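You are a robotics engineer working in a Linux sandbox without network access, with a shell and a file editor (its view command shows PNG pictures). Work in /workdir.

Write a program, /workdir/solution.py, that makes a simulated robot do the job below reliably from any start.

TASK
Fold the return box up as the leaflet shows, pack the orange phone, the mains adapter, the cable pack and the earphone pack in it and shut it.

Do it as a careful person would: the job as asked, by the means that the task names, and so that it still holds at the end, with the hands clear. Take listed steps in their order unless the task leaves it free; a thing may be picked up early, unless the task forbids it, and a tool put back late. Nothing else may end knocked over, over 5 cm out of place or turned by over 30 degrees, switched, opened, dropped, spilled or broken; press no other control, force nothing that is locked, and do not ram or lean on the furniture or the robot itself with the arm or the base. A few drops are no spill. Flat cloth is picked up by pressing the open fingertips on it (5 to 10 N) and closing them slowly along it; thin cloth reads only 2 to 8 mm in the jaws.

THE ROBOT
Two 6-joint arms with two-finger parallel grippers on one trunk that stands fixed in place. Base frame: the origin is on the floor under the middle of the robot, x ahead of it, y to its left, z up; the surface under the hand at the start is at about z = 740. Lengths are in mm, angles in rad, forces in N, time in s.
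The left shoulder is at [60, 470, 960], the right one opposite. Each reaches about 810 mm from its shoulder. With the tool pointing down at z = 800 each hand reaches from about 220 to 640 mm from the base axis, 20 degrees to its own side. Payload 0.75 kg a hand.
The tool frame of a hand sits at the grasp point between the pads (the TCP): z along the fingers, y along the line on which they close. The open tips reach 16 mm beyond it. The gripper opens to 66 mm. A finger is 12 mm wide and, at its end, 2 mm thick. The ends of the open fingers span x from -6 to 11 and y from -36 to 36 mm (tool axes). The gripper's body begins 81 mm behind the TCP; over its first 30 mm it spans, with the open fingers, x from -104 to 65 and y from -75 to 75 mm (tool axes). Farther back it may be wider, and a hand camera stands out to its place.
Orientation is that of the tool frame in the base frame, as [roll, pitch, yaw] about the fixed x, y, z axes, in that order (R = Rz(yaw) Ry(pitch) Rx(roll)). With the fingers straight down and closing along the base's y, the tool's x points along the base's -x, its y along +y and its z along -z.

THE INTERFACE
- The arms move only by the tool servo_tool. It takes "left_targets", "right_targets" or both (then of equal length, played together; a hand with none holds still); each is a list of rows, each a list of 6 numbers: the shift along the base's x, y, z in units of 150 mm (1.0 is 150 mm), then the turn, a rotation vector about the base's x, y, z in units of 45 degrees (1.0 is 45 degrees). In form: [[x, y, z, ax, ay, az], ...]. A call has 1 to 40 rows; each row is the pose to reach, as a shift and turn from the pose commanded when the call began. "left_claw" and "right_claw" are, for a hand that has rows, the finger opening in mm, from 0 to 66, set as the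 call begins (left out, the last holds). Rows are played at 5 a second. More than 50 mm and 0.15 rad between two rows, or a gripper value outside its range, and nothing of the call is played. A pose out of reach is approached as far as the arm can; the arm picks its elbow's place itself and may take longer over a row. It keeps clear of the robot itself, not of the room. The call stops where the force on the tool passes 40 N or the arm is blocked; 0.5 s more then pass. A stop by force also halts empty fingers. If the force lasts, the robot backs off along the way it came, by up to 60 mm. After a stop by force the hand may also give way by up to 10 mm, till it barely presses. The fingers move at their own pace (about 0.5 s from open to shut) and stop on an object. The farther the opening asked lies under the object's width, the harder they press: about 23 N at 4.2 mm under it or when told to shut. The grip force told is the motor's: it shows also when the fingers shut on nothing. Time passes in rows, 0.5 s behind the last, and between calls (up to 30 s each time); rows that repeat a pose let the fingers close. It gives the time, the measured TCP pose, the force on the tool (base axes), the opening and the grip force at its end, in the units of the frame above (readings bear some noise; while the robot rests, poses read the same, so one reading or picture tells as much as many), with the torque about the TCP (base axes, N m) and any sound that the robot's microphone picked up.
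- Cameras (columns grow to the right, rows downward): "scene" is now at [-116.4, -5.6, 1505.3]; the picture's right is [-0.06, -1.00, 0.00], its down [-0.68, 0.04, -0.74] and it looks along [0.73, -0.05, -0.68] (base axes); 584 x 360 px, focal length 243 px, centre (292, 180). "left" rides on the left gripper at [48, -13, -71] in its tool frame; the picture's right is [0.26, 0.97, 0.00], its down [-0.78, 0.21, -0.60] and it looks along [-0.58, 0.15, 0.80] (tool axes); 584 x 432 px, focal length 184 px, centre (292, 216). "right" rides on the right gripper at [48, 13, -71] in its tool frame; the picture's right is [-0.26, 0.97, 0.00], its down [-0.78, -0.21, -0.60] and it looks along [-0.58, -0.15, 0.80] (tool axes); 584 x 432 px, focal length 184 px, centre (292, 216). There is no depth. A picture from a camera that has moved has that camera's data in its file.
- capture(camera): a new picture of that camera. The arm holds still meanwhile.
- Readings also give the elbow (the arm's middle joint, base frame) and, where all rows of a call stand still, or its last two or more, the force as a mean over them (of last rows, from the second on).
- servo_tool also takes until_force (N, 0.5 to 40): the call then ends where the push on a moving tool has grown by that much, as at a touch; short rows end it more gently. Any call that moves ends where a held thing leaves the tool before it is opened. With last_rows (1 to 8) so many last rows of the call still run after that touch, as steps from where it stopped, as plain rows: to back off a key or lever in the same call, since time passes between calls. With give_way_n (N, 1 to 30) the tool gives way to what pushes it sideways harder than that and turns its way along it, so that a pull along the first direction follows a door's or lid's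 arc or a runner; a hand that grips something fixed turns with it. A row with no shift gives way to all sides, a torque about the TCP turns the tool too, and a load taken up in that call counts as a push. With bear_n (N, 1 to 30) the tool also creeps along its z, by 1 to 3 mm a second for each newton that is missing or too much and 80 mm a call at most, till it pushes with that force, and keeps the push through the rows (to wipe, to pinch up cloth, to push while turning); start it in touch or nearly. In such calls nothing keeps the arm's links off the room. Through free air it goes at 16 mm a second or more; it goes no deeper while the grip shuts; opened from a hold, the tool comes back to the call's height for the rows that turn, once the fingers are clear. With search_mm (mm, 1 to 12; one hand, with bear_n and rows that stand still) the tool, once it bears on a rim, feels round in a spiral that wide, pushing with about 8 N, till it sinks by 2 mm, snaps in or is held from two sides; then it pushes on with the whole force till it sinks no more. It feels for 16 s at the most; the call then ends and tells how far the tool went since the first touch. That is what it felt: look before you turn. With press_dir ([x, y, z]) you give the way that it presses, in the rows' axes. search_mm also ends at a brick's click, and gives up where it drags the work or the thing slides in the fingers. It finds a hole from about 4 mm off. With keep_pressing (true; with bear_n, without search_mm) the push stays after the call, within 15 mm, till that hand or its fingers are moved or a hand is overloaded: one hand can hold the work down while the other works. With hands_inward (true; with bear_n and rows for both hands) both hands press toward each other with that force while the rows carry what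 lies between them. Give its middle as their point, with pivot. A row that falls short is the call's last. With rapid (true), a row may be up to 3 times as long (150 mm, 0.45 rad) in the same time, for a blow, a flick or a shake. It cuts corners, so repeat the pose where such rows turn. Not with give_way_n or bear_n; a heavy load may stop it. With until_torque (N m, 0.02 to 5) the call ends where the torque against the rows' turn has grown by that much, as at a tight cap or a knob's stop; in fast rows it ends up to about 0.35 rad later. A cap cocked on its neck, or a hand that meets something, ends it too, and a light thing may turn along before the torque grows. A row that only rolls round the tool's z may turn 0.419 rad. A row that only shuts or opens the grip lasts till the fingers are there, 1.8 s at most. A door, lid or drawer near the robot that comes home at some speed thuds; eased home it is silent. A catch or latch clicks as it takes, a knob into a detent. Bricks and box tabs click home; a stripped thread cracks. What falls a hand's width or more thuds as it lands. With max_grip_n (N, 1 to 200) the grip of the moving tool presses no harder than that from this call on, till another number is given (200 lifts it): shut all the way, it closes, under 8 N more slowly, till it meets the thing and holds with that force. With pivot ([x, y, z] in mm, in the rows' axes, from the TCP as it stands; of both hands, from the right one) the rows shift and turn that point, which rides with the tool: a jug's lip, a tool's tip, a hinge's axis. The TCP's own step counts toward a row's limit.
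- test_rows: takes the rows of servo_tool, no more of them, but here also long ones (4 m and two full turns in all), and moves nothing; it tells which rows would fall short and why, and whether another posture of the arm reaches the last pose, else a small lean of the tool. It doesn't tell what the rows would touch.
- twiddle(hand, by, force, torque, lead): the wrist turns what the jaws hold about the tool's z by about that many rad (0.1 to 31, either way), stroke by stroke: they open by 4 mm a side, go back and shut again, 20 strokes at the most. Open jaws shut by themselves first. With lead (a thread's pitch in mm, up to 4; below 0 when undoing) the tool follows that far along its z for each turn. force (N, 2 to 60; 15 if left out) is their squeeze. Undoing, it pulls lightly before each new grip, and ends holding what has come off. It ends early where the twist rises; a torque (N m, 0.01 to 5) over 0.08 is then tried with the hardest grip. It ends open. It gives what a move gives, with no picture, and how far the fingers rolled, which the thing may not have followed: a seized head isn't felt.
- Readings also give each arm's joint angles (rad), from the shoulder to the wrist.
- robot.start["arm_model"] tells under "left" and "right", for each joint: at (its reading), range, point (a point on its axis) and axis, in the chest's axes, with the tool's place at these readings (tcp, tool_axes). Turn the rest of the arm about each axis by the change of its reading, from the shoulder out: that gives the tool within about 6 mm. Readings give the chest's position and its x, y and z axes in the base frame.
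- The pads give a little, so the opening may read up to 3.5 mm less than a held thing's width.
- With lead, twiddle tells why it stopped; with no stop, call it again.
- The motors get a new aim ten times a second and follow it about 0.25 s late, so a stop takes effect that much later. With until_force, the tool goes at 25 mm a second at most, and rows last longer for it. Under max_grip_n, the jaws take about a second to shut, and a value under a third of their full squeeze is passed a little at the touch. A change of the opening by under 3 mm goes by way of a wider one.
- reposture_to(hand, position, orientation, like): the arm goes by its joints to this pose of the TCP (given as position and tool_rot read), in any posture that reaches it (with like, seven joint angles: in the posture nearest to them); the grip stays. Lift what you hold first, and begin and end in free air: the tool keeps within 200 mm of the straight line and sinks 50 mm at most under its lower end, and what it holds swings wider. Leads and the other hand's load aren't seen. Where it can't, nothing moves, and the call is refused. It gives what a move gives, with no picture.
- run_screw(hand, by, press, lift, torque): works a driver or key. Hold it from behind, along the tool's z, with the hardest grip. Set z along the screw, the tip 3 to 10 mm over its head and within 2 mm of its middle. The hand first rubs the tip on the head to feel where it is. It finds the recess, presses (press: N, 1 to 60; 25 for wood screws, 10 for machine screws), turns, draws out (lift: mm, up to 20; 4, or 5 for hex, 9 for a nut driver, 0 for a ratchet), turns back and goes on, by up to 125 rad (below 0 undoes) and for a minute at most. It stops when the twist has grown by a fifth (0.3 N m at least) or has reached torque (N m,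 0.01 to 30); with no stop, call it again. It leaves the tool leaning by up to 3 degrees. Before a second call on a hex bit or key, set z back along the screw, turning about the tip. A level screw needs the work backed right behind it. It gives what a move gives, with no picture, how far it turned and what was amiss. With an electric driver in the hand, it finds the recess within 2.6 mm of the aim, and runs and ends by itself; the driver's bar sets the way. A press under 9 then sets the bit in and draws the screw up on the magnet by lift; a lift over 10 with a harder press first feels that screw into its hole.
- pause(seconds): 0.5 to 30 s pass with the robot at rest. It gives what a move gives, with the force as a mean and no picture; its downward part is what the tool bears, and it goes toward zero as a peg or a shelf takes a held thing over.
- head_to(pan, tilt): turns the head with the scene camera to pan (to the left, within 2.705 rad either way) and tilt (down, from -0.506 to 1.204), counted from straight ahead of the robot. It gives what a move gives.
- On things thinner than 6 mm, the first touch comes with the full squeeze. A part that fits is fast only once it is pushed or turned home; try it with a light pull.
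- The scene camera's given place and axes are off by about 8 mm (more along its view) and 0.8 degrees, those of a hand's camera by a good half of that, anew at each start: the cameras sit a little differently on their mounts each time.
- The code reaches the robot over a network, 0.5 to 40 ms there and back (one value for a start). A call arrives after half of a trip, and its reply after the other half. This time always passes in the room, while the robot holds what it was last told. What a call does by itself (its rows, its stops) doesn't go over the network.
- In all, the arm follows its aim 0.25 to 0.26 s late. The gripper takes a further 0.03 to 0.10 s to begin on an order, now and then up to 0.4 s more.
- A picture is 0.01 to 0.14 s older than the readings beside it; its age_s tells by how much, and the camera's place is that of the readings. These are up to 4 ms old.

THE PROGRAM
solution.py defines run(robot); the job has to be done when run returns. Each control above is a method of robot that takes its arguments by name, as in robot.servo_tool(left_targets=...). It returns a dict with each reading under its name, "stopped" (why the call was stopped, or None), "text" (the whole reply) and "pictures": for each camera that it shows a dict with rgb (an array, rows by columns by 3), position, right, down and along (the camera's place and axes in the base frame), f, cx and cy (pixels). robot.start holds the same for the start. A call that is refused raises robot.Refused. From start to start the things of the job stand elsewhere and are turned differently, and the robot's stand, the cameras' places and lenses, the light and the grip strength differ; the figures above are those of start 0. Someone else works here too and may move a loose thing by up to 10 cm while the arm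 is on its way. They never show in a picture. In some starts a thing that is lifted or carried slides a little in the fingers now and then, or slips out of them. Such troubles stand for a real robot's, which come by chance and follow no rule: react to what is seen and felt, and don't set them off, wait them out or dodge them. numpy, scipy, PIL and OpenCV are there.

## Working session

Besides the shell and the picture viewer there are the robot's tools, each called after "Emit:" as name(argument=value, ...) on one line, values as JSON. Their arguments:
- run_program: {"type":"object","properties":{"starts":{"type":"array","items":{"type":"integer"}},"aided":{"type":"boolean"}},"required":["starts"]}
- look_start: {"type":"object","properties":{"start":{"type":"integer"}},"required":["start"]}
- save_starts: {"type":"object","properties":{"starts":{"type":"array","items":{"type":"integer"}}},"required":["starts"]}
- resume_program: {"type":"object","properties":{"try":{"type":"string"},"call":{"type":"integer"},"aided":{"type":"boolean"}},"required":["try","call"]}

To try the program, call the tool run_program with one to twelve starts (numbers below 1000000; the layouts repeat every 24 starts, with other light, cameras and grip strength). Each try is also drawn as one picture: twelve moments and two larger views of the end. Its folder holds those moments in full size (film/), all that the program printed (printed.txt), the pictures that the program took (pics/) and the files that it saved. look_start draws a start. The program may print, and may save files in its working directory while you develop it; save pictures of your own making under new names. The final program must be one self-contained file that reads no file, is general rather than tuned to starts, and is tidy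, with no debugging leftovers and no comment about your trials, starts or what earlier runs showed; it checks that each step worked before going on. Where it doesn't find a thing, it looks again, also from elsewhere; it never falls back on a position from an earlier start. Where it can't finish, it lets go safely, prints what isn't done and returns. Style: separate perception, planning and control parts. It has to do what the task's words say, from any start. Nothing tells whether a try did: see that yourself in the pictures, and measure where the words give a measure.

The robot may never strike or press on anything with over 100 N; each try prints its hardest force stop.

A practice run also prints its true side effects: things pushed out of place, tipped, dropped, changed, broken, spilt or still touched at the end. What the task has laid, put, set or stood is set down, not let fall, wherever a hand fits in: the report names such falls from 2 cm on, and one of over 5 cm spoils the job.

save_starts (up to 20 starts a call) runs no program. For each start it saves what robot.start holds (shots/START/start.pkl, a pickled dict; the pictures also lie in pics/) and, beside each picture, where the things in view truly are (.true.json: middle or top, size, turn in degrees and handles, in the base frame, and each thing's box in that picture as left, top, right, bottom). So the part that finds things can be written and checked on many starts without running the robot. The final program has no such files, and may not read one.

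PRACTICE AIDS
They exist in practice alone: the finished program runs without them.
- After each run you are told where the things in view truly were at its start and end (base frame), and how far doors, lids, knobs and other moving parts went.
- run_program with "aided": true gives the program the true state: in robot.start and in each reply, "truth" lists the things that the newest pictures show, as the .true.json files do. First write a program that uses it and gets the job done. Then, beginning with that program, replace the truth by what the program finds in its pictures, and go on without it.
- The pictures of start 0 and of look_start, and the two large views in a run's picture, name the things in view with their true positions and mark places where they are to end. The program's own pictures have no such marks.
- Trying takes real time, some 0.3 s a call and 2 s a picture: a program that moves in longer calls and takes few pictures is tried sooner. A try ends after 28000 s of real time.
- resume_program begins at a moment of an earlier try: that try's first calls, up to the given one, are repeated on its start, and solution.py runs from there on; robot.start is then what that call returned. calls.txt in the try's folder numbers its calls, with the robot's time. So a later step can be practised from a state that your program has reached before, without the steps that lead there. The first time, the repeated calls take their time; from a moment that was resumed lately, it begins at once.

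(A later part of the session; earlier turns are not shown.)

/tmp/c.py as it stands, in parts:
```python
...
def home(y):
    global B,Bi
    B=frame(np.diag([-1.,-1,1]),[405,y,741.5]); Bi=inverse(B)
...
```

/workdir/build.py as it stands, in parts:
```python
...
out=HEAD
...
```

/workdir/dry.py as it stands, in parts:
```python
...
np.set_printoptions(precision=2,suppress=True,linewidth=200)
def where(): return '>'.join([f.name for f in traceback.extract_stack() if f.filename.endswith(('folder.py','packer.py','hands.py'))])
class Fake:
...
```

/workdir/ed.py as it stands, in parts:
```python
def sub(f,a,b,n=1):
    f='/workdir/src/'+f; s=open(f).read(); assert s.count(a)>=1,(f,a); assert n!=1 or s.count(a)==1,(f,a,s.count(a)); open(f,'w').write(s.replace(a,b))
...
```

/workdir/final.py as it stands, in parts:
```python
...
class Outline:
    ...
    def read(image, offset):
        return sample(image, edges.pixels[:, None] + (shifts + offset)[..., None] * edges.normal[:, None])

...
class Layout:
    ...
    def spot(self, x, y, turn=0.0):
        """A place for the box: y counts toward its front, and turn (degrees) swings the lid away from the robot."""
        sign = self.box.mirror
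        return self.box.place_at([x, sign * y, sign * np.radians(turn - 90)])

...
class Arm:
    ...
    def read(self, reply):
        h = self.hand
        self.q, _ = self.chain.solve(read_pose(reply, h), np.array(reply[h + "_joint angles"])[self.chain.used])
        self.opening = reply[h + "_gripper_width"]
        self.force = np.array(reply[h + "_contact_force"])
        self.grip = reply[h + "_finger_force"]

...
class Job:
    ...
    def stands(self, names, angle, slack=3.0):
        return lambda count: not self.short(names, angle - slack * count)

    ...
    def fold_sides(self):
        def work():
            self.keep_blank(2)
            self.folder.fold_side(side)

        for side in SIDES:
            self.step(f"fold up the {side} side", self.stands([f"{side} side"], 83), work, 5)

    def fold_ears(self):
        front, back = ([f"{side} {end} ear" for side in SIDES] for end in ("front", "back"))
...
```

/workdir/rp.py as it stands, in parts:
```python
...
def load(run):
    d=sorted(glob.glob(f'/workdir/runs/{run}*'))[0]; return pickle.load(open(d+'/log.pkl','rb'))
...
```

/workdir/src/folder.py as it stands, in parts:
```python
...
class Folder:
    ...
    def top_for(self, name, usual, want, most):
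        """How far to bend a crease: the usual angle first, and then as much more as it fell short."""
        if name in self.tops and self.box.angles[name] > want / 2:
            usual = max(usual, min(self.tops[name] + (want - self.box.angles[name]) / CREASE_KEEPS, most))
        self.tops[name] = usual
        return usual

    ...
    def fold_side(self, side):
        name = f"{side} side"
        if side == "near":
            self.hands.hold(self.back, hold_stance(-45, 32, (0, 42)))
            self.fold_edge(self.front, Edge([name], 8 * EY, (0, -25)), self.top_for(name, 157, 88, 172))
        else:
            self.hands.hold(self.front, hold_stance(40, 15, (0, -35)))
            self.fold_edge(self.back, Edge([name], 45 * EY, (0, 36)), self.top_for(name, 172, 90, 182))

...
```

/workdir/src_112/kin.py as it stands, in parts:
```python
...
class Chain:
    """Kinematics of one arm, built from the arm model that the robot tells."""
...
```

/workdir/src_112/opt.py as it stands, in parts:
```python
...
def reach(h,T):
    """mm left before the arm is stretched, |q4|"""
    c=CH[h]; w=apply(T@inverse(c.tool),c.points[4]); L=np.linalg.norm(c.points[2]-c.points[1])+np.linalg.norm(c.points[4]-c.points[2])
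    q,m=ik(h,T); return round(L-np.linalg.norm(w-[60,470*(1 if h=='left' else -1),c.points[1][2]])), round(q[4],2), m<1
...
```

```bash
cd /workdir && sed -n '/== place_blank/,/== fold_sides/p' runs/113_start153/out.txt | cut -c1-110 | head -60; python tr.py 113_start153 412 446 left FS FFE | cut -c1-100;  python tr.py 113_start153 770 782 right FW WT IW NS FS| cut -c1-110; sed -n 62,99p src/plan.py
```

```text
== place_blank call 73 clock 109 [427 3 359.1] 
- fold up the near side @73
  85r 99/0.93 e6,3,0.1 see_edge
  106r 102/0.94 e6,2,-0.0 NS3:3 see_edge
  127r 90/0.93 e6,3,0.0 NS46:45 see_edge
  134r 109/0.78 e3,5,-0.5 NS86:89 NFE-17:-14~8 NBE-17:-15 fold_edge
  139s 249/0.98 e8,3,0.2 NS86?:84 NFE-17:-16 
- fold up the far side @139
  154l 61/0.97 e7,2,0.0 see_edge
  172l 60/0.95 e7,2,0.1 see_edge
  188l 61/0.97 e7,2,0.2 see_edge
  206l 59/0.95 e7,3,0.1 see_edge
  224l 60/0.95 e7,3,0.0 see_edge
  !! Trouble while trying to fold up the far side: a finger came down on something
  238s 250/0.98 e7,3,0.0 
- fold up the far side @238
- lay the blank straight @238
  241r 118/0.88 e6,5,-0.1 drag_blank
  254s 251/0.98 e8,3,0.1 
  268l 61/0.97 e7,2,0.1 see_edge
  285l 61/0.95 e7,3,0.1 see_edge
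  303l 61/0.95 e7,3,0.2 see_edge
  321l 61/0.93 e7,3,0.2 see_edge
  339l 59/0.95 e7,2,0.1 see_edge
  356l 62/0.92 e7,3,0.3 see_edge
  374l 60/0.95 e7,2,0.0 see_edge
  !! Trouble while trying to fold up the far side: the far side does not lift
  382s 251/0.98 e8,4,0.1 
- fold up the far side @382
- lay the blank straight @382
  385r 114/0.89 e6,4,-0.2 drag_blank
  397s 251/0.98 e9,3,0.3 
  411l 60/0.97 e7,2,0.2 see_edge
  429l 61/0.95 e7,2,0.2 see_edge
  447l 61/0.93 e7,2,0.1 see_edge
  465l 60/0.95 e7,3,-0.0 see_edge
  483l 61/0.97 e7,3,-0.1 see_edge
  501l 60/0.93 e7,2,0.0 see_edge
  519l 61/0.93 e6,3,-0.1 see_edge
  !! Trouble while trying to fold up the far side: the far side does not lift
  527s 250/0.98 e8,3,0.2 
- fold up the far side @527
  541l 62/0.95 e7,3,0.1 see_edge
  559l 59/0.95 e7,3,0.1 FS7:6 see_edge
  575l 55/1.00 e6,3,0.4 FS46:48 see_edge
  582l 67/0.96 e6,4,0.5 FS85:85 FFE-12:-14~8 FBE-12:-14 fold_edge
  587s 258/0.99 e9,3,0.2 FFE-12?:-11 
== fold_sides call 587 clock 811 [436 5 5.7] NS85? NFE-16 NBE-16 FS85? FFE-12? FBE-12?
412 prise -88,43,9 -153,43,5 w66 F 8,5,4 0/0  b425,2
413 prise -88,42,7 -154,41,4 w66 F -21,-10,-6 0/0  b425,2
414 prise -88,41,5 -154,41,3 w66 F -20,-10,-5 0/0  b425,2
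415 prise -89,41,5 -155,40,2 w66 F -16,-9,-2 0/0  b425,2
416 prise -89,40,5 -155,40,2 w66 F -16,-7,4 0/0  b425,2
417 prise -89,40,5 -155,40,3 w66 F -16,-6,6 0/0  b425,1
418 prise -97,40,5 -146,40,5 w49 F -3,-4,3 2/0  b424,2
419 prise -90,22,30 -115,21,29 w26 F 18,11,3 0/0  b425,2
420 prise -102,20,40 w0 F 7,4,2 0/0  b425,2
421 prise -99,22,41 w0 F 17,10,1 0/0  b425,2
422 prise -93,23,43 w0 F 9,6,-1 0/0  b426,2
423 prise -91,23,45 w0 F 8,5,-1 0/0  b426,2
424 prise -91,23,46 w0 F 6,3,-2 0/0  b426,2
425 prise -58,24,52 -124,21,42 w66 F 4,2,-1 0/0  b426,2
426 prise -95,40,51 -161,39,48 w66 F 5,3,0 0/0  b427,2
427 see_edge -94,41,54 -160,40,50 w66 F 3,2,-4 0/0  b427,2
428 see_edge -99,68,63 -164,67,56 w66 F 22,11,1 0/0  b427,2
430 prise -88,42,12 -154,42,8 w66 F -3,-1,3 0/0  b427,1
431 prise -88,40,11 -154,39,7 w66 F -15,-9,-5 0/0  b427,1
432 prise -88,40,6 -154,40,2 w66 F -22,-12,-7 0/0  b427,1
433 prise -88,40,5 -154,39,2 w66 F -20,-11,-3 0/0  b428,1
434 prise -88,39,5 -154,39,3 w66 F -16,-8,-1 0/0  b428,1
435 prise -88,39,5 -154,39,2 w66 F -15,-6,3 0/0  b428,1
436 prise -96,39,5 -147,39,5 w51 F -22,-12,-2 2/0  b428,2
437 prise -97,19,34 -109,19,33 w12 F 5,2,3 -0/0  b428,2
438 prise -101,20,37 w0 F 18,11,2 -0/0  b429,2
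439 prise -98,21,41 w0 F 16,10,1 -0/0  b429,2
440 prise -96,20,51 w0 F 18,12,1 -0/0  b429,2
441 prise -94,21,51 w0 F 13,8,-0 0/0  b429,2
442 prise -93,20,52 w0 F 9,6,0 0/0  b429,2
443 prise -60,22,56 -125,18,47 w66 F -10,-6,-0 0/0  b429,2
444 prise -98,37,55 -164,36,52 w66 F -16,-10,-1 0/0  b429,2
445 see_edge -92,41,52 -158,40,47 w66 F -15,-9,-6 0/0  b429,2
446 see_edge -100,67,66 -165,66,58 w66 F 23,12,2 0/0  b429,2
770 roll_front 1,-77,23 1,-48,25 w28 F 17,-12,4 89/97/45/90/90 t-38.8,12.4 b445,8
771 draw_tabs 0,-77,24 0,-46,22 w32 F 10,-7,6 88/97/44/90/90 t-38.1,13.2 b445,8
772 draw_tabs -2,-77,17 -2,-46,16 w31 F 3,-0,6 89/97/50/90/90 t-42.3,9.9 b445,8
773 draw_tabs -2,-79,13 -2,-44,12 w35 F -5,5,5 88/97/51/90/90 t-42.8,9.8 b445,8
774 draw_tabs 2,-78,4 2,-46,2 w32 F 16,-13,4 89/97/56/90/90 t-45.9,7.7 b445,8
775 draw_tabs 2,-77,3 2,-50,2 w27 F 15,-12,0 88/88/71/90/90 t-50.6,6.7 b445,8
776 draw_tabs 1,-77,3 2,-47,1 w31 F 12,-10,-0 87/75/76/90/90 t-45.1,11.9 b445,7
777 draw_tabs 1,-77,3 2,-48,1 w29 F -10,10,1 87/67/86/90/90 t-46.9,12.0 b445,7
778 draw_tabs 2,-76,2 2,-51,1 w25 F -19,19,-7 88/50/106/90/90 t-50.3,11.9 b445,8
779 draw_tabs 2,-77,2 2,-53,1 w24 F -25,24,-9 89/43/114/90/90 t-51.8,11.8 b445,8
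780 draw_tabs 1,-76,2 2,-54,1 w22 F -25,27,-12 89/38/121/90/90 t-53.2,11.6 b444,7
781 draw_tabs 1,-76,3 2,-55,2 w22 F 15,-15,-0 89/37/122/90/90 t-53.5,11.5 b444,6
782  1,-76,3 2,-55,2 w22 F 14,-13,1 89/37/123/90/90 t-53.6,11.5 b444,6
    """Crease angles that lead through the given sets of angles in steps of about so many degrees."""
    keys = [np.array(k, float) for k in keys]
    rows = [keys[0]]
    for first, last in zip(keys, keys[1:]):
        count = int(np.abs(last - first).sum() / step) + 1
        rows += [first + (last - first) * (k + 1) / count for k in range(count)]
    return rows


class Edge:
    """The free edge at the end of a run of panels whose parent lies flat, worked with the outer finger's pad."""

    def __init__(self, names, shift, along, opening=WIDE):
        self.names, self.along, self.opening = list(names), np.array(along, float), opening
        self.panel = PANELS[self.names[-1]]
        self.outward = self.panel.outward
        self.end = self.panel.hinge + shift + self.panel.length * self.outward - HALF_CARD * UP

    def radial(self, angle):
        return np.cos(np.radians(angle)) * self.outward + np.sin(np.radians(angle)) * UP

    def corner(self, angles):
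        """The edge's outer corner."""
        return apply(folded(dict(zip(self.names, angles)))[self.names[-1]], self.end)

    def stance(self, angles, margin=0.0, gap=0.0, push=(0, 0, 0), ramp=RAMP, opening=WIDE):
        """The pad lies gap outside the edge, with its tip margin past it."""
        tip = self.corner(angles) + gap * self.outward - margin * self.radial(max(sum(angles), 90 - ramp - PAD_SPLAY))
        tip[2] = max(tip[2], -HALF_CARD)
        return Stance(tip, lean_of(self.outward, ramp, self.along), self.panel.axis, self.outward, opening, push, True)

    def prise(self, top, squeeze, opening):
        """Raise the flat edge by the pad's hold on it."""
        way = blend([np.zeros(len(top)), top], 2.0)[1:]
        return [self.stance(angles, 0, 0, -self.outward * squeeze, RAMP, opening) for angles in way]

    def bending_force(self, angles, rest, margin):
        """The push at the edge that bends the crease which gives way first."""
```

```bash
cd /workdir && python tr.py 113_start153 542 572 left FS | grep -v 'w0 ' | cut -c1-100; for s in 152 154 372 388 408 414 321; do echo $s $(sed -n '/fold up the near side/,/== fold_sides/p' runs/113_start$s/out.txt | grep see_edge | awk '{print $1, $4}' | tr '\n' ' '); done; cat > tp.py <<'EOF'
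from rp import *
import glob,os
from concurrent.futures import ProcessPoolExecutor
def one(d):
    if not os.path.exists(d+'/log.pkl'): return
    st,calls,looks=pickle.load(open(d+'/log.pkl','rb')); out=[]; m=looks[-1]['snap']['mirror']; h='right' if m>0 else 'left'
    for i,(n,name,w,r,ang,place) in enumerate(calls):
        if w.endswith('prise') and ang['near side']>60 and ang['far side']<15 and 20<r[h+'_gripper_width']<62 and calls[i-1][3][h+'_gripper_width']>64 and ang['near front ear']<0:
            nx=calls[i+1]; out.append(f"[w{r[h+'_gripper_width']:.0f} g{r[h+'_finger_force']:.0f} fz{r[h+'_contact_force'][2]:.0f} {calls[i-1][4]['far side']:.0f}>{ang['far side']:.0f}>{nx[4]['far side']:.0f}>{calls[i+2][4]['far side']:.0f}]")
    return os.path.basename(d)+f' x{calls[100][5][0,3]:.0f} '+' '.join(out[:6]+out[6:][-2:])
ds=[d for run in sys.argv[1:] for d in sorted(glob.glob(f'/workdir/runs/{run}*'))]
for r in ProcessPoolExecutor(8).map(one,ds):
    if r: print(r)
EOF
python tp.py 103 106 113; sed -n 1,60p src/plan.py | grep -n -E "RAMP|SPLAY"
```

```text
542 prise -89,43,15 -154,43,8 w66 F -5,-2,2 0  b434,4
543 prise -89,42,10 -154,42,3 w66 F -6,-3,2 0  b434,4
544 prise -89,42,9 -154,42,2 w66 F -8,-4,6 0  b434,4
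545 prise -91,42,8 -156,41,2 w65 F -11,-3,9 0  b434,4
546 prise -92,41,7 -156,41,2 w65 F -7,-2,9 0  b434,4
547 prise -92,41,7 -157,41,2 w65 F 5,7,12 0  b434,4
548 prise -103,42,5 -147,42,3 w44 F -10,-4,5 0  b434,4
549 prise -107,43,16 -146,43,12 w39 F -0,8,0 12  b433,4
550 prise -109,43,24 -144,43,20 w35 F -11,5,-3 21  b433,4
551 prise -92,26,25 -101,26,23 w9 F 1,1,-4 7  b434,4
555 prise -57,29,36 -122,25,24 w66 F -20,-14,-5 7  b435,4
556 prise -92,43,41 -157,42,33 w66 F 19,13,3 7  b435,4
557 see_edge -97,41,56 -163,41,49 w66 F 4,3,-5 7  b435,4
558 see_edge -102,66,66 -167,65,58 w66 F -22,-13,-5 7  b435,4
560 prise -88,41,16 -154,42,9 w66 F -6,-2,3 7  b436,3
561 prise -86,42,10 -152,43,2 w66 F 10,9,5 7  b436,3
562 prise -89,41,9 -153,41,2 w65 F -13,-6,7 7  b436,3
563 prise -89,41,9 -154,41,2 w65 F -12,-5,10 7  b436,3
564 prise -103,42,6 -147,43,2 w44 F -19,-9,0 7  b436,4
565 prise -108,37,34 -137,36,31 w30 F 1,10,4 40  b436,4
566 prise -106,35,36 -125,34,33 w18 F 6,10,-0 58  b436,4
567 prise -104,32,30 w3 F -21,-10,0 78  b436,4
568 prise -101,33,30 w3 F -27,-16,-5 83  b437,4
569 prise -100,33,30 w3 F -29,-17,-6 85  b437,5
570 prise -100,32,30 w3 F -25,-14,-6 85  b437,5
571 prise -60,30,35 -125,27,24 w66 F -13,-8,-6 54  b437,5
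572 prise -93,40,42 -158,39,34 w66 F 18,12,3 46  b437,5
152 87l see_edge 107l NS6:7 127l NS45:47 153r see_edge 171r FS12:11
154 72l see_edge 92l NS6:7 112l NS46:48 137r see_edge 154r FS13:12
372 55l see_edge 74l see_edge 96l NS45:47 123r see_edge 141r NS88:86 158r FS9:9
388 57l see_edge 77l NS10:11 102r see_edge 120r FS15:15
408 70l see_edge 92l see_edge 113l NS6:7 133l NS45:47 159r see_edge 177r FS11:11
414 72l see_edge 91l NS10:10 116r see_edge 134r FS12:13
321 101r see_edge 122r NS7:7 143r NS45:45 169l see_edge 186l FS11:10
103_start154 x435 [w38 g6 fz3 0>0>18>4] [w41 g7 fz3 4>4>23>45]
103_start309 x400 [w35 g5 fz3 0>0>19>33]
103_start318 x403 [w43 g4 fz2 0>0>17>33]
103_start319 x410 [w38 g5 fz3 0>0>16>33]
103_start320 x421 [w42 g4 fz3 0>0>24>31]
103_start321 x432 [w32 g1 fz6 0>0>0>0] [w44 g8 fz2 0>2>-0>-0]
103_start322 x432 [w35 g5 fz2 0>0>0>0] [w41 g6 fz0 0>0>20>64]
103_start323 x423 [w44 g5 fz3 0>0>-0>-0] [w43 g5 fz1 -0>-0>17>29]
103_start324 x418 
103_start325 x412 [w37 g5 fz1 0>0>21>34]
106_start408 x421 [w36 g4 fz2 0>0>15>35]
106_start409 x420 
106_start410 x419 [w51 g8 fz4 0>0>11>22]
106_start411 x398 [w44 g5 fz3 0>0>16>29]
106_start412 x423 [w36 g5 fz2 0>0>18>31]
106_start413 x424 [w42 g4 fz-0 0>0>19>31]
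106_start414 x403 [w37 g4 fz2 0>0>22>33]
106_start415 x413 
106_start416 x421 [w45 g5 fz4 0>0>0>0] [w43 g5 fz0 0>0>18>31]
106_start417 x440 [w35 g0 fz5 0>0>0>0] [w28 g0 fz3 0>0>0>0] [w56 g8 fz8 0>2>8>14] [w50 g5 fz-0 9>12>37>66]
106_start418 x428 [w39 g5 fz3 0>0>18>29]
106_start419 x424 [w42 g5 fz5 0>0>24>5] [w42 g5 fz2 5>5>24>42]
113_start152 x423 [w35 g5 fz3 0>0>19>34]
113_start153 x432 [w26 g2 fz6 0>0>0>0] [w31 g0 fz9 0>0>0>0] [w33 g0 fz8 0>0>0>0] [w53 g8 fz6 0>2>-0>-0] [w39 g2 fz3 0>0>0>0] [w38 g1 fz6 0>0>0>0] [w44 g6 fz5 0>0>12>21] [w44 g6 fz0 7>7>40>58]
113_start154 x432 [w38 g6 fz2 0>0>12>33]
113_start321 x414 
113_start372 x417 [w50 g6 fz-0 0>2>0>0] [w50 g8 fz-0 0>0>17>28]
113_start388 x421 [w37 g5 fz1 0>0>18>34]
113_start408 x422 [w36 g6 fz2 0>0>27>11]
113_start414 x405 [w35 g4 fz2 0>0>14>29]
5:PAD_SPLAY = 4.5
7:RAMP = 7.0
```

```bash
cd /workdir && python - <<'EOF'
from rp import *
st,calls,looks=load('113_start153'); h='left'; ch=Chain(st,h)
print([j['range'] for j in st['arm_model'][h]['joints']] if 'joints' in st['arm_model'][h] else st['arm_model'][h])
for n,name,w,r,ang,place in calls:
    if n in (409,410,412,413,414,417,418,419,420,426,427,428,430,431,540,542,543,547,548,549,550,551): print(n,np.round(r[h+'_joint angles'],3),np.round(r[h+'_position']),np.round(r[h+'_contact_force']),np.round(r[h+'_torque'],2),np.round(r['right_position']))
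EOF
grep -n "def within_reach" -A22 src/kin.py; grep -n "def solve" -A24 src/kin.py; grep -n "self.home" -B6 -A6 src/layout.py | head -50
```

```text
{'at': [0.95138, 0.52604, 0.0, 0.91263, 0.00105, 1.7181, 0.94981], 'range': [[-3.05433, 3.05433], [-1.81514, 1.22173], [0.0, 0.0], [0.03491, 3.10669], [-3.05433, 3.05433], [-1.8326, 2.19911], [-3.05433, 3.05433]], 'point': [[60.0, 470.0, -48.1], [60.0, 470.0, 0.0], [60.0, 470.0, 0.0], [177.4, 305.4, 229.5], [292.5, 144.0, 255.9], [350.0, 63.3, 269.1], [349.0, 64.5, 164.4]], 'axis': [[0.0, 0.0, -1.0], [0.8142, 0.5806, 0.0], [0.0, 0.0, 0.0], [0.8142, 0.5806, 0.0], [-0.5756, 0.8071, -0.1318], [0.8142, 0.5805, -0.001], [0.0096, -0.0117, 0.9999]], 'slides': [False, False, False, False, False, False, False], 'tcp': [348.2, 65.7, 69.4], 'tool_axes': [[-1.0, 0.0008, 0.0088], [0.0009, 0.9999, 0.0117], [-0.0088, 0.0117, -0.9999]]}
409 [ 0.13 -0.24  0.    2.06  0.07  1.34  0.16] [330. 422. 992.] [ 4. -0. -3.] [-0.04 -0.14  0.  ] [388.  13. 757.]
410 [ 0.47  1.18  0.    0.52  0.7   1.29 -1.19] [569.  75. 826.] [-23.  11.   1.] [-0.01 -0.3   0.21] [388.  13. 757.]
412 [ 0.51  1.18  0.    0.72  0.79  1.07 -1.34] [554.  53. 772.] [-8.  5.  4.] [ 0.13  0.15 -0.18] [388.  13. 757.]
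413 [ 0.51  1.18  0.    0.74  0.8   1.04 -1.36] [554.  51. 771.] [ 20. -10.  -6.] [ 0.08  0.19 -0.19] [388.  13. 757.]
414 [ 0.51  1.18  0.    0.75  0.81  1.03 -1.37] [554.  51. 769.] [ 20. -10.  -5.] [ 0.14  0.2  -0.26] [388.  13. 757.]
417 [ 0.51  1.17  0.    0.79  0.85  0.99 -1.42] [556.  50. 769.] [16. -6.  6.] [ 0.14  0.67 -0.48] [388.  13. 757.]
418 [ 0.51  1.13  0.    0.87  0.88  0.93 -1.47] [554.  52. 770.] [ 3. -4.  3.] [-0.11 -0.29  0.26] [387.  13. 757.]
419 [ 0.54  1.14  0.    0.75  0.81  1.09 -1.33] [536.  33. 795.] [-18.  11.   3.] [-0.1  -0.26  0.21] [388.  13. 757.]
420 [ 0.55  1.14  0.    0.71  0.79  1.13 -1.29] [535.  32. 805.] [-7.  4.  2.] [ 0.03 -0.01 -0.01] [388.  13. 757.]
426 [ 0.51  1.14  0.    0.66  0.75  1.13 -1.27] [562.  50. 815.] [-5.  3.  0.] [ 0.13  0.21 -0.24] [390.  12. 757.]
427 [ 0.51  1.14  0.    0.65  0.74  1.15 -1.25] [560.  51. 817.] [-3.  2. -4.] [-0.09 -0.2   0.21] [390.  12. 757.]
428 [ 0.47  1.15  0.    0.6   0.71  1.26 -1.21] [566.  77. 825.] [-22.  11.   1.] [-0.17 -0.2   0.21] [390.  12. 757.]
430 [ 0.51  1.18  0.    0.71  0.78  1.07 -1.31] [556.  53. 775.] [ 3. -1.  3.] [ 0.14  0.23 -0.2 ] [390.  12. 757.]
431 [ 0.51  1.19  0.    0.71  0.78  1.06 -1.32] [556.  51. 774.] [15. -9. -5.] [ 0.03  0.26 -0.21] [390.  12. 757.]
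540 [ 0.45  1.08  0.    0.72  0.71  1.19 -1.19] [571.  90. 826.] [-22.  12.   2.] [ 0.   -0.25  0.2 ] [395.  14. 757.]
542 [ 0.5   1.17  0.    0.72  0.74  1.08 -1.23] [560.  64. 776.] [ 5. -2.  2.] [ 0.12  0.24 -0.23] [394.  14. 757.]
543 [ 0.5   1.17  0.    0.73  0.76  1.06 -1.24] [560.  63. 771.] [ 6. -3.  2.] [ 0.15  0.21 -0.21] [394.  14. 757.]
547 [ 0.49  1.17  0.    0.76  0.79  1.02 -1.29] [563.  62. 770.] [-6.  6. 12.] [ 0.22  0.02 -0.06] [395.  13. 757.]
548 [ 0.49  1.14  0.    0.83  0.82  0.96 -1.34] [563.  64. 768.] [10. -4.  5.] [-0.06 -0.22  0.03] [394.  13. 757.]
549 [ 0.48  1.17  0.    0.72  0.77  1.08 -1.25] [564.  66. 779.] [-0.  8.  0.] [-0.08 -0.58  0.3 ] [394.  13. 757.]
550 [ 0.48  1.17  0.    0.69  0.75  1.12 -1.21] [564.  66. 787.] [10.  6. -3.] [ 0.09 -0.26  0.01] [394.  13. 757.]
551 [ 0.53  1.17  0.    0.69  0.75  1.17 -1.17] [536.  46. 789.] [-1.  1. -4.] [-0.08 -0.2   0.13] [394.  13. 757.]
132:    def within_reach(self, pose, point):
133-        """The same tool pose, tilted toward the shoulder about a point of the fingers if it lies too far out."""
134-        tip = apply(pose, point)
135-        for _ in range(7):
136-            lack = 4 - self.spare_reach(pose)
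137-            if lack < 0.1:
138-                break
139-            pose = turn_about(tip, unit(np.cross(UP, self.points[1] - tip)) * min(lack / 200, 0.1)) @ pose
140-        return pose
141-
142-    def wrist_bend(self, pose):
143-        """The angle between forearm and tool at this pose; near zero the wrist would spin."""
144-        shoulder, elbow, wrist = self.points[[1, 2, 4]]
145-        upper, fore = np.linalg.norm(elbow - shoulder), np.linalg.norm(wrist - elbow)
146-        span = apply(pose @ inverse(self.tool), wrist) - shoulder
147-        length = np.linalg.norm(span)
148-        dip = np.arccos(np.clip((fore ** 2 + length ** 2 - upper ** 2) / (2 * fore * length), -1, 1))
149-        forearm = rot(unit(np.cross(UP, span)) * dip) @ span / length
150-        return float(np.arccos(np.clip(forearm @ pose[:3, 2], -1, 1)))
151-
152-
153-def block(x, y, z):
154-    return np.array(np.meshgrid(x, y, z)).reshape(3, -1).T.astype(float)
108:    def solve(self, goal, q):
109-        """Joint angles for a tool pose, near q, and what is left of the error in mm."""
110-        q = np.array(q, float)
111-        scale = np.array([1, 1, 1, 200, 200, 200.0])
112-        for _ in range(40):
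113-            pose, jac = self.forward(q)
114-            error = difference(goal, pose) * scale
115-            if np.linalg.norm(error) < 0.02:
116-                break
117-            jac = jac * scale[:, None]
118-            step = np.linalg.solve(jac.T @ jac + 20 * np.eye(6), jac.T @ error)
119-            step *= min(1.0, 0.4 / np.abs(step).max())
120-            q = np.clip(q + step, self.limits[:, 0], self.limits[:, 1])
121-        return q, float(np.linalg.norm(error))
122-
123-    def spare_reach(self, pose):
124-        """By how many mm the wrist could go farther out, before the arm is stretched or the shoulder at its stop."""
125-        shoulder, elbow, wrist = self.points[[1, 2, 4]]
126-        upper, fore = np.linalg.norm(elbow - shoulder), np.linalg.norm(wrist - elbow)
127-        span = apply(pose @ inverse(self.tool), wrist) - shoulder
128-        lowest = np.arccos(unit(elbow - shoulder)[2]) + self.limits[1, 1] - self.zero[1] - 0.02
129-        rise = max(np.arccos(unit(span)[2]) - lowest, 0.0)
130-        return upper * np.cos(rise) + np.sqrt(max(fore ** 2 - (upper * np.sin(rise)) ** 2, 0.0)) - np.linalg.norm(span)
131-
132-    def within_reach(self, pose, point):
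28-
29-    def __init__(self, table, box, items):
30-        self.box, self.edge = box, table.edge
31-        known = np.any([box_footprint([box.place], {}, 16.0)]
32-                       + [footprint(item_corners(name, pose), 22.0) for name, pose in items.items()], 0)
33-        self.room = clearance(table.bare | known | (GROUND[..., 0] < 520))
34:        self.home = self.best(0.0, ["near side", "far side", "far wing"])
35-        self.lid = self.best(LID_SHIFT, ["near wing", "far wing"])
36-        self.closing = self.spot(max(375.0, self.edge + 112), 0.0)
37-        self.packing = self.spot(max(375.0, self.edge + 100), 0.0, PACKING_TURN)
38-
39-    def spot(self, x, y, turn=0.0):
40-        """A place for the box: y counts toward its front, and turn (degrees) swings the lid away from the robot."""
--
49-            cramped = max(0.0, 22 - at_cells(self.room, np.vstack(corners[1:])).min())
50-            return abs(x - 402) + 2 * cramped + 100 * (-12 < near - self.edge < 17) + 10 * max(0.0, NEAREST_EDGE - near)
51-        return self.spot(min(np.arange(370.0, 440.0, 2.0), key=cost), y)
52-
53-    def work_area(self):
54-        """The ground that the blank and the fingers will sweep."""
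55:        way = box_footprint(slide_path(self.box.place, self.home, 25.0), {}, 8.0)
56:        return way | box_footprint([self.home], {}, 26.0) | box_footprint([self.lid], FOLDED, 36.0)
57-
58-
59-def slide_path(start, goal, step):
60-    move = difference(goal, start)
61-    count = int((np.linalg.norm(move[:3]) + 200 * abs(move[5])) / step) + 1
62-    return [displaced(start, move * (k + 1) / count) for k in range(count)]
```

```bash
cd /workdir && python - <<'EOF'
from ed import sub
sub('folder.py','self.top_for(name, 157, 88, 172)','self.top_for(name, 159, 88, 172)')
sub('layout.py','''    def work_area(self):''','''    def draw_nearer(self):
        """Once the near side is up, the blank needs no table before it, and its far side can come into easier reach."""
        self.home = self.spot(min(self.home[0, 3], 408.0), 0.0)

    def work_area(self):''')
sub('job.py','''self.stands([f"{side} side"], 83), work, 5)
''','''self.stands([f"{side} side"], 83), work, 5)
            self.layout.draw_nearer()
''')
EOF
sed -n 36,50p src/layout.py; python build.py && timeout 300 python dry.py 1 2>&1 | tail -5; cp final.py solution.py
```

```text
        self.closing = self.spot(max(375.0, self.edge + 112), 0.0)
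        self.packing = self.spot(max(375.0, self.edge + 100), 0.0, PACKING_TURN)

    def spot(self, x, y, turn=0.0):
        """A place for the box: y counts toward its front, and turn (degrees) swings the lid away from the robot."""
        sign = self.box.mirror
        return self.box.place_at([x, sign * y, sign * np.radians(turn - 90)])

    def best(self, y, names):
        """The near edge must lie well on the table or well over its rim, and the far ones clear of things."""
        def cost(x):
            corners = [box_corners(self.spot(x, y), {}, name) for name in names]
            near = corners[0][:, 0].min()
            cramped = max(0.0, 22 - at_cells(self.room, np.vstack(corners[1:])).min())
            return abs(x - 402) + 2 * cramped + 100 * (-12 < near - self.edge < 17) + 10 * max(0.0, NEAREST_EDGE - near)
2603 lines; 0 over 120
     gap crease_flap>fold_edge>lift_edge>prise>nudge 3.93
     gap crease_flap>fold_edge>lift_edge>prise>set_fingers>nudge 3.93
     gap crease_flap>fold_edge>lift_edge>prise>go 14.0
     gap crease_flap>fold_edge>play 15.28
     gap crease_flap>fold_edge>travel>go 24.93
```

```bash
cd /workdir && python - <<'EOF'
from ed import sub
sub('layout.py','''        self.home = self.spot(min(self.home[0, 3], 408.0), 0.0)
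''','''        if self.home[0, 3] > 421:
            self.home = self.spot(406.0, 0.0)
''')
EOF
python build.py && cp final.py solution.py && cp final.py fallback_114.py && cp -r src src_114 && python -c "import ast;ast.parse(open('solution.py').read())" && ls from.txt 2>&1
```

```text
2604 lines; 0 over 120
ls: cannot access 'from.txt': No such file or directory
```

Emit:
run_program(starts=[420,421,423,430,431,432,433,436,438,440,441,442])

```text
start 420: the program ran to its end; ended at 1103 s after 704 calls; force stops 0; side effects: none; picture: runs/114_start420/film.png
truly, at the start (base frame, mm): return box middle [412.0, 15.0, 741.0], turned 176.0 degrees; orange phone middle [540.0, 376.0, 748.0], turned 36.0 degrees; return box inside top [412.0, 14.0, 743.0], turned 176.0 degrees; mains adapter middle [314.0, 347.0, 751.0], turned -36.0 degrees; cable pack middle [347.0, -368.0, 750.0], turned 95.0 degrees; earphone pack middle [602.0, -343.0, 749.0], turned -130.0 degrees; return box lid middle [397.0, -176.0, 741.0], turned to 0.0 degrees (shut 90.0, open 0.0); return box lid flap middle [391.0, -265.0, 741.0], turned to 0.0 degrees (shut 90.0, open 0.0); return box right lid wing middle [284.0, -171.0, 741.0], turned to 0.0 degrees (shut 90.0, open 0.0); return box right front ear middle [296.0, 124.0, 741.0], turned to -0.0 degrees (shut 90.0, open 0.0); return box back wall middle [404.0, -83.0, 741.0], turned to -0.0 degrees (shut 90.0, open 0.0); return box left lid wing middle [510.0, -188.0, 741.0], turned to 0.0 degrees (shut 90.0, open 0.0); return box front wall middle [419.0, 114.0, 741.0], turned to -0.0 degrees (shut 90.0, open 0.0); return box wall top middle [421.0, 142.0, 741.0], turned to -0.0 degrees (shut 90.0, open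 0.0); return box right side middle [288.0, 25.0, 741.0], turned to 0.0 degrees (shut 90.0, open 0.0); return box right back ear middle [281.0, -73.0, 741.0], turned to 0.0 degrees (shut 90.0, open 0.0)
truly, at the end (base frame, mm): return box middle [376.0, 6.0, 741.0], turned -180.0 degrees; white plug middle [310.0, 463.0, 744.0], turned 0.0 degrees; blue plug middle [400.0, 478.0, 744.0], turned 0.0 degrees; black plug middle [355.0, 675.0, 745.0], turned 0.0 degrees; return box wall top middle [376.0, 77.0, 791.0], turned to 87.8 degrees (shut 90.0, open 0.0); return box front wall middle [376.0, 80.0, 766.0], turned to 89.4 degrees (shut 90.0, open 0.0); return box back wall middle [377.0, -69.0, 766.0], turned to 87.5 degrees (shut 90.0, open 0.0); return box inner wall middle [376.0, 73.0, 767.0], turned to 91.4 degrees (shut 90.0, open 0.0); return box lid flap middle [376.0, 69.0, 768.0], turned to 86.3 degrees (shut 90.0, open 0.0)
truly, parts that move: return box lid turns from 90 (shut) to 0 (open) degrees: 0 at the start, -0.2 to 93.4 on the way, 93.4 at the end; return box lid flap turns from 90 (shut) to 0 (open) degrees: 0 at the start, 0 to 121.9 on the way, 86.3 at the end; return box right lid wing turns from 90 (shut) to 0 (open) degrees: 0 at the start, 0 to 172 on the way, 100.2 at the end; return box right front ear turns from 90 (shut) to 0 (open) degrees: -0 at the start, -52.7 to 152.4 on the way, 89.6 at the end; return box back wall turns from 90 (shut) to 0 (open) degrees: -0 at the start, -0.9 to 90.5 on the way, 87.5 at the end; return box left lid wing turns from 90 (shut) to 0 (open) degrees: 0 at the start, 0 to 172 on the way, 99.9 at the end; return box front wall turns from 90 (shut) to 0 (open) degrees: -0 at the start, -0.2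 to 90.7 on the way, 89.4 at the end; return box wall top turns from 90 (shut) to 0 (open) degrees: -0 at the start, -0 to 98.4 on the way, 87.8 at the end
The box is folded, packed and shut.

start 421: the program ran to its end; ended at 1256 s after 820 calls; force stops 0; side effects: none; picture: runs/114_start421/film.png
truly, at the start (base frame, mm): return box middle [395.0, 4.0, 741.0], turned 150.0 degrees; orange phone middle [442.0, 344.0, 748.0], turned -173.0 degrees; return box inside top [394.0, 3.0, 743.0], turned 150.0 degrees; mains adapter middle [311.0, 338.0, 751.0], turned -124.0 degrees; cable pack middle [646.0, -347.0, 750.0], turned -104.0 degrees; earphone pack middle [334.0, -354.0, 749.0], turned -83.0 degrees; return box left lid wing middle [394.0, -222.0, 741.0], turned to 0.0 degrees (shut 90.0, open 0.0); return box lid middle [298.0, -162.0, 741.0], turned to -0.0 degrees (shut 90.0, open 0.0); return box left back ear middle [452.0, -143.0, 741.0], turned to 0.0 degrees (shut 90.0, open 0.0); return box back wall middle [345.0, -81.0, 741.0], turned to -0.0 degrees (shut 90.0, open 0.0); return box lid flap middle [253.0, -239.0, 741.0], turned to 0.0 degrees (shut 90.0, open 0.0); return box right front ear middle [339.0, 153.0, 741.0], turned to -0.0 degrees (shut 90.0, open 0.0); return box right side middle [288.0, 67.0, 741.0], turned to 0.0 degrees (shut 90.0, open 0.0); return box front wall middle [445.0, 89.0, 741.0], turned to -0.0 degrees (shut 90.0, open 0.0); return box left side middle [502.0, -58.0, 741.0], turned to 0.0 degrees (shut 90.0, open 0.0); return box wall top middle [459.0, 113.0, 741.0], turned to -0.0 degrees (shut 90.0, open 0.0)
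truly, at the end (base frame, mm): return box middle [380.0, 1.0, 741.0], turned -179.0 degrees; white plug middle [310.0, 463.0, 744.0], turned 0.0 degrees; blue plug middle [400.0, 478.0, 744.0], turned 0.0 degrees; black plug middle [355.0, 675.0, 745.0], turned 0.0 degrees; return box wall top middle [380.0, 72.0, 791.0], turned to 82.3 degrees (shut 90.0, open 0.0); return box front wall middle [380.0, 75.0, 766.0], turned to 89.5 degrees (shut 90.0, open 0.0); return box back wall middle [381.0, -74.0, 766.0], turned to 88.3 degrees (shut 90.0, open 0.0); return box inner wall middle [380.0, 68.0, 767.0], turned to 96.8 degrees (shut 90.0, open 0.0)
truly, parts that move: return box left lid wing turns from 90 (shut) to 0 (open) degrees: 0 at the start, 0 to 172 on the way, 100 at the end; return box lid turns from 90 (shut) to 0 (open) degrees: -0 at the start, -0.5 to 93.5 on the way, 93.5 at the end; return box left back ear turns from 90 (shut) to 0 (open) degrees: 0 at the start, -27.9 to 158.1 on the way, 89.5 at the end; return box back wall turns from 90 (shut) to 0 (open) degrees: -0 at the start, -1.8 to 90.5 on the way, 88.3 at the end; return box lid flap turns from 90 (shut) to 0 (open) degrees: 0 at the start, 0 to 117.9 on the way, 86.4 at the end; return box right front ear turns from 90 (shut) to 0 (open) degrees: -0 at the start, -52.5 to 151.8 on the way, 89.6 at the end; return box right side turns from 90 (shut) to 0 (open) degrees: 0 at the start, 0 to 153 on the way, 89.5 at the end; return box front wall turns from 90 (shut) to 0 (open) degrees: -0 at the start, -0.1 to 90.7 on the way, 89.5 at the end
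The box is folded, packed and shut.

start 423: the program ran to its end; ended at 1150 s after 740 calls; force stops 0; side effects: none; picture: runs/114_start423/film.png
truly, at the start (base frame, mm): return box middle [398.0, -25.0, 741.0], turned 9.0 degrees; orange phone middle [464.0, 307.0, 748.0], turned -92.0 degrees; return box inside top [397.0, -23.0, 743.0], turned 9.0 degrees; mains adapter middle [344.0, 356.0, 751.0], turned 96.0 degrees; cable pack middle [437.0, -404.0, 750.0], turned -6.0 degrees; earphone pack middle [316.0, -311.0, 749.0], turned 17.0 degrees; return box lid middle [368.0, 165.0, 741.0], turned to 0.0 degrees (shut 90.0, open 0.0); return box back wall middle [383.0, 72.0, 741.0], turned to -0.0 degrees (shut 90.0, open 0.0); return box right lid wing middle [480.0, 185.0, 741.0], turned to 0.0 degrees (shut 90.0, open 0.0); return box right back ear middle [505.0, 91.0, 741.0], turned to 0.0 degrees (shut 90.0, open 0.0); return box lid flap middle [355.0, 253.0, 741.0], turned to 0.0 degrees (shut 90.0, open 0.0); return box left lid wing middle [256.0, 151.0, 741.0], turned to 0.0 degrees (shut 90.0, open 0.0); return box left back ear middle [261.0, 53.0, 741.0], turned to 0.0 degrees (shut 90.0, open 0.0); return box inner wall middle [421.0, -177.0, 741.0], turned to 0.0 degrees (shut 90.0, open 0.0); return box wall top middle [417.0, -150.0, 741.0], turned to -0.0 degrees (shut 90.0, open 0.0); return box front wall middle [413.0, -123.0, 741.0], turned to -0.0 degrees (shut 90.0, open 0.0)
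truly, at the end (base frame, mm): return box middle [377.0, 0.0, 741.0], turned 0.0 degrees; orange phone middle [404.0, -16.0, 751.0], turned -92.0 degrees; return box inside top [377.0, 2.0, 743.0], turned 0.0 degrees; mains adapter middle [319.0, -21.0, 754.0], turned 89.0 degrees; cable pack middle [420.0, 43.0, 753.0], turned 171.0 degrees; earphone pack middle [338.0, 37.0, 752.0], turned 179.0 degrees; blue plug middle [350.0, 478.0, 744.0], turned 0.0 degrees; white plug middle [260.0, 463.0, 744.0], turned 0.0 degrees; black plug middle [305.0, 675.0, 745.0], turned 0.0 degrees; return box wall top middle [377.0, -71.0, 791.0], turned to 83.9 degrees (shut 90.0, open 0.0); return box front wall middle [377.0, -74.0, 766.0], turned to 89.4 degrees (shut 90.0, open 0.0); return box left front ear middle [307.0, -70.0, 766.0], turned to 89.6 degrees (shut 90.0, open 0.0); return box back wall middle [377.0, 76.0, 766.0], turned to 87.4 degrees (shut 90.0, open 0.0); return box inner wall middle [377.0, -67.0, 767.0], turned to 95.2 degrees (shut 90.0, open 0.0); return box left back ear middle [306.0, 72.0, 766.0], turned to 89.4 degrees (shut 90.0, open 0.0); return box lid flap middle [377.0, -62.0, 773.0], turned to 87.9 degrees (shut 90.0, open 0.0)
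truly, parts that move: return box lid turns from 90 (shut) to 0 (open) degrees: 0 at the start, -0.5 to 91.6 on the way, 91.6 at the end; return box back wall turns from 90 (shut) to 0 (open) degrees: -0 at the start, -0.4 to 90.6 on the way, 87.4 at the end; return box right lid wing turns from 90 (shut) to 0 (open) degrees: 0 at the start, 0 to 172 on the way, 100.1 at the end; return box right back ear turns from 90 (shut) to 0 (open) degrees: 0 at the start, -29.4 to 168.2 on the way, 89.4 at the end; return box lid flap turns from 90 (shut) to 0 (open) degrees: 0 at the start, 0 to 123.9 on the way, 87.9 at the end; return box left lid wing turns from 90 (shut) to 0 (open) degrees: 0 at the start, 0 to 172 on the way, 100.5 at the end; return box left back ear turns from 90 (shut) to 0 (open) degrees: 0 at the start, -58.7 to 157.5 on the way, 89.4 at the end; return box inner wall turns from 90 (shut) to 0 (open) degrees: 0 at the start, 0 to 106.7 on the way, 95.2 at the end
The box is folded, packed and shut.

start 430: the program ran to its end; ended at 1203 s after 774 calls; force stops 0; side effects: none; picture: runs/114_start430/film.png
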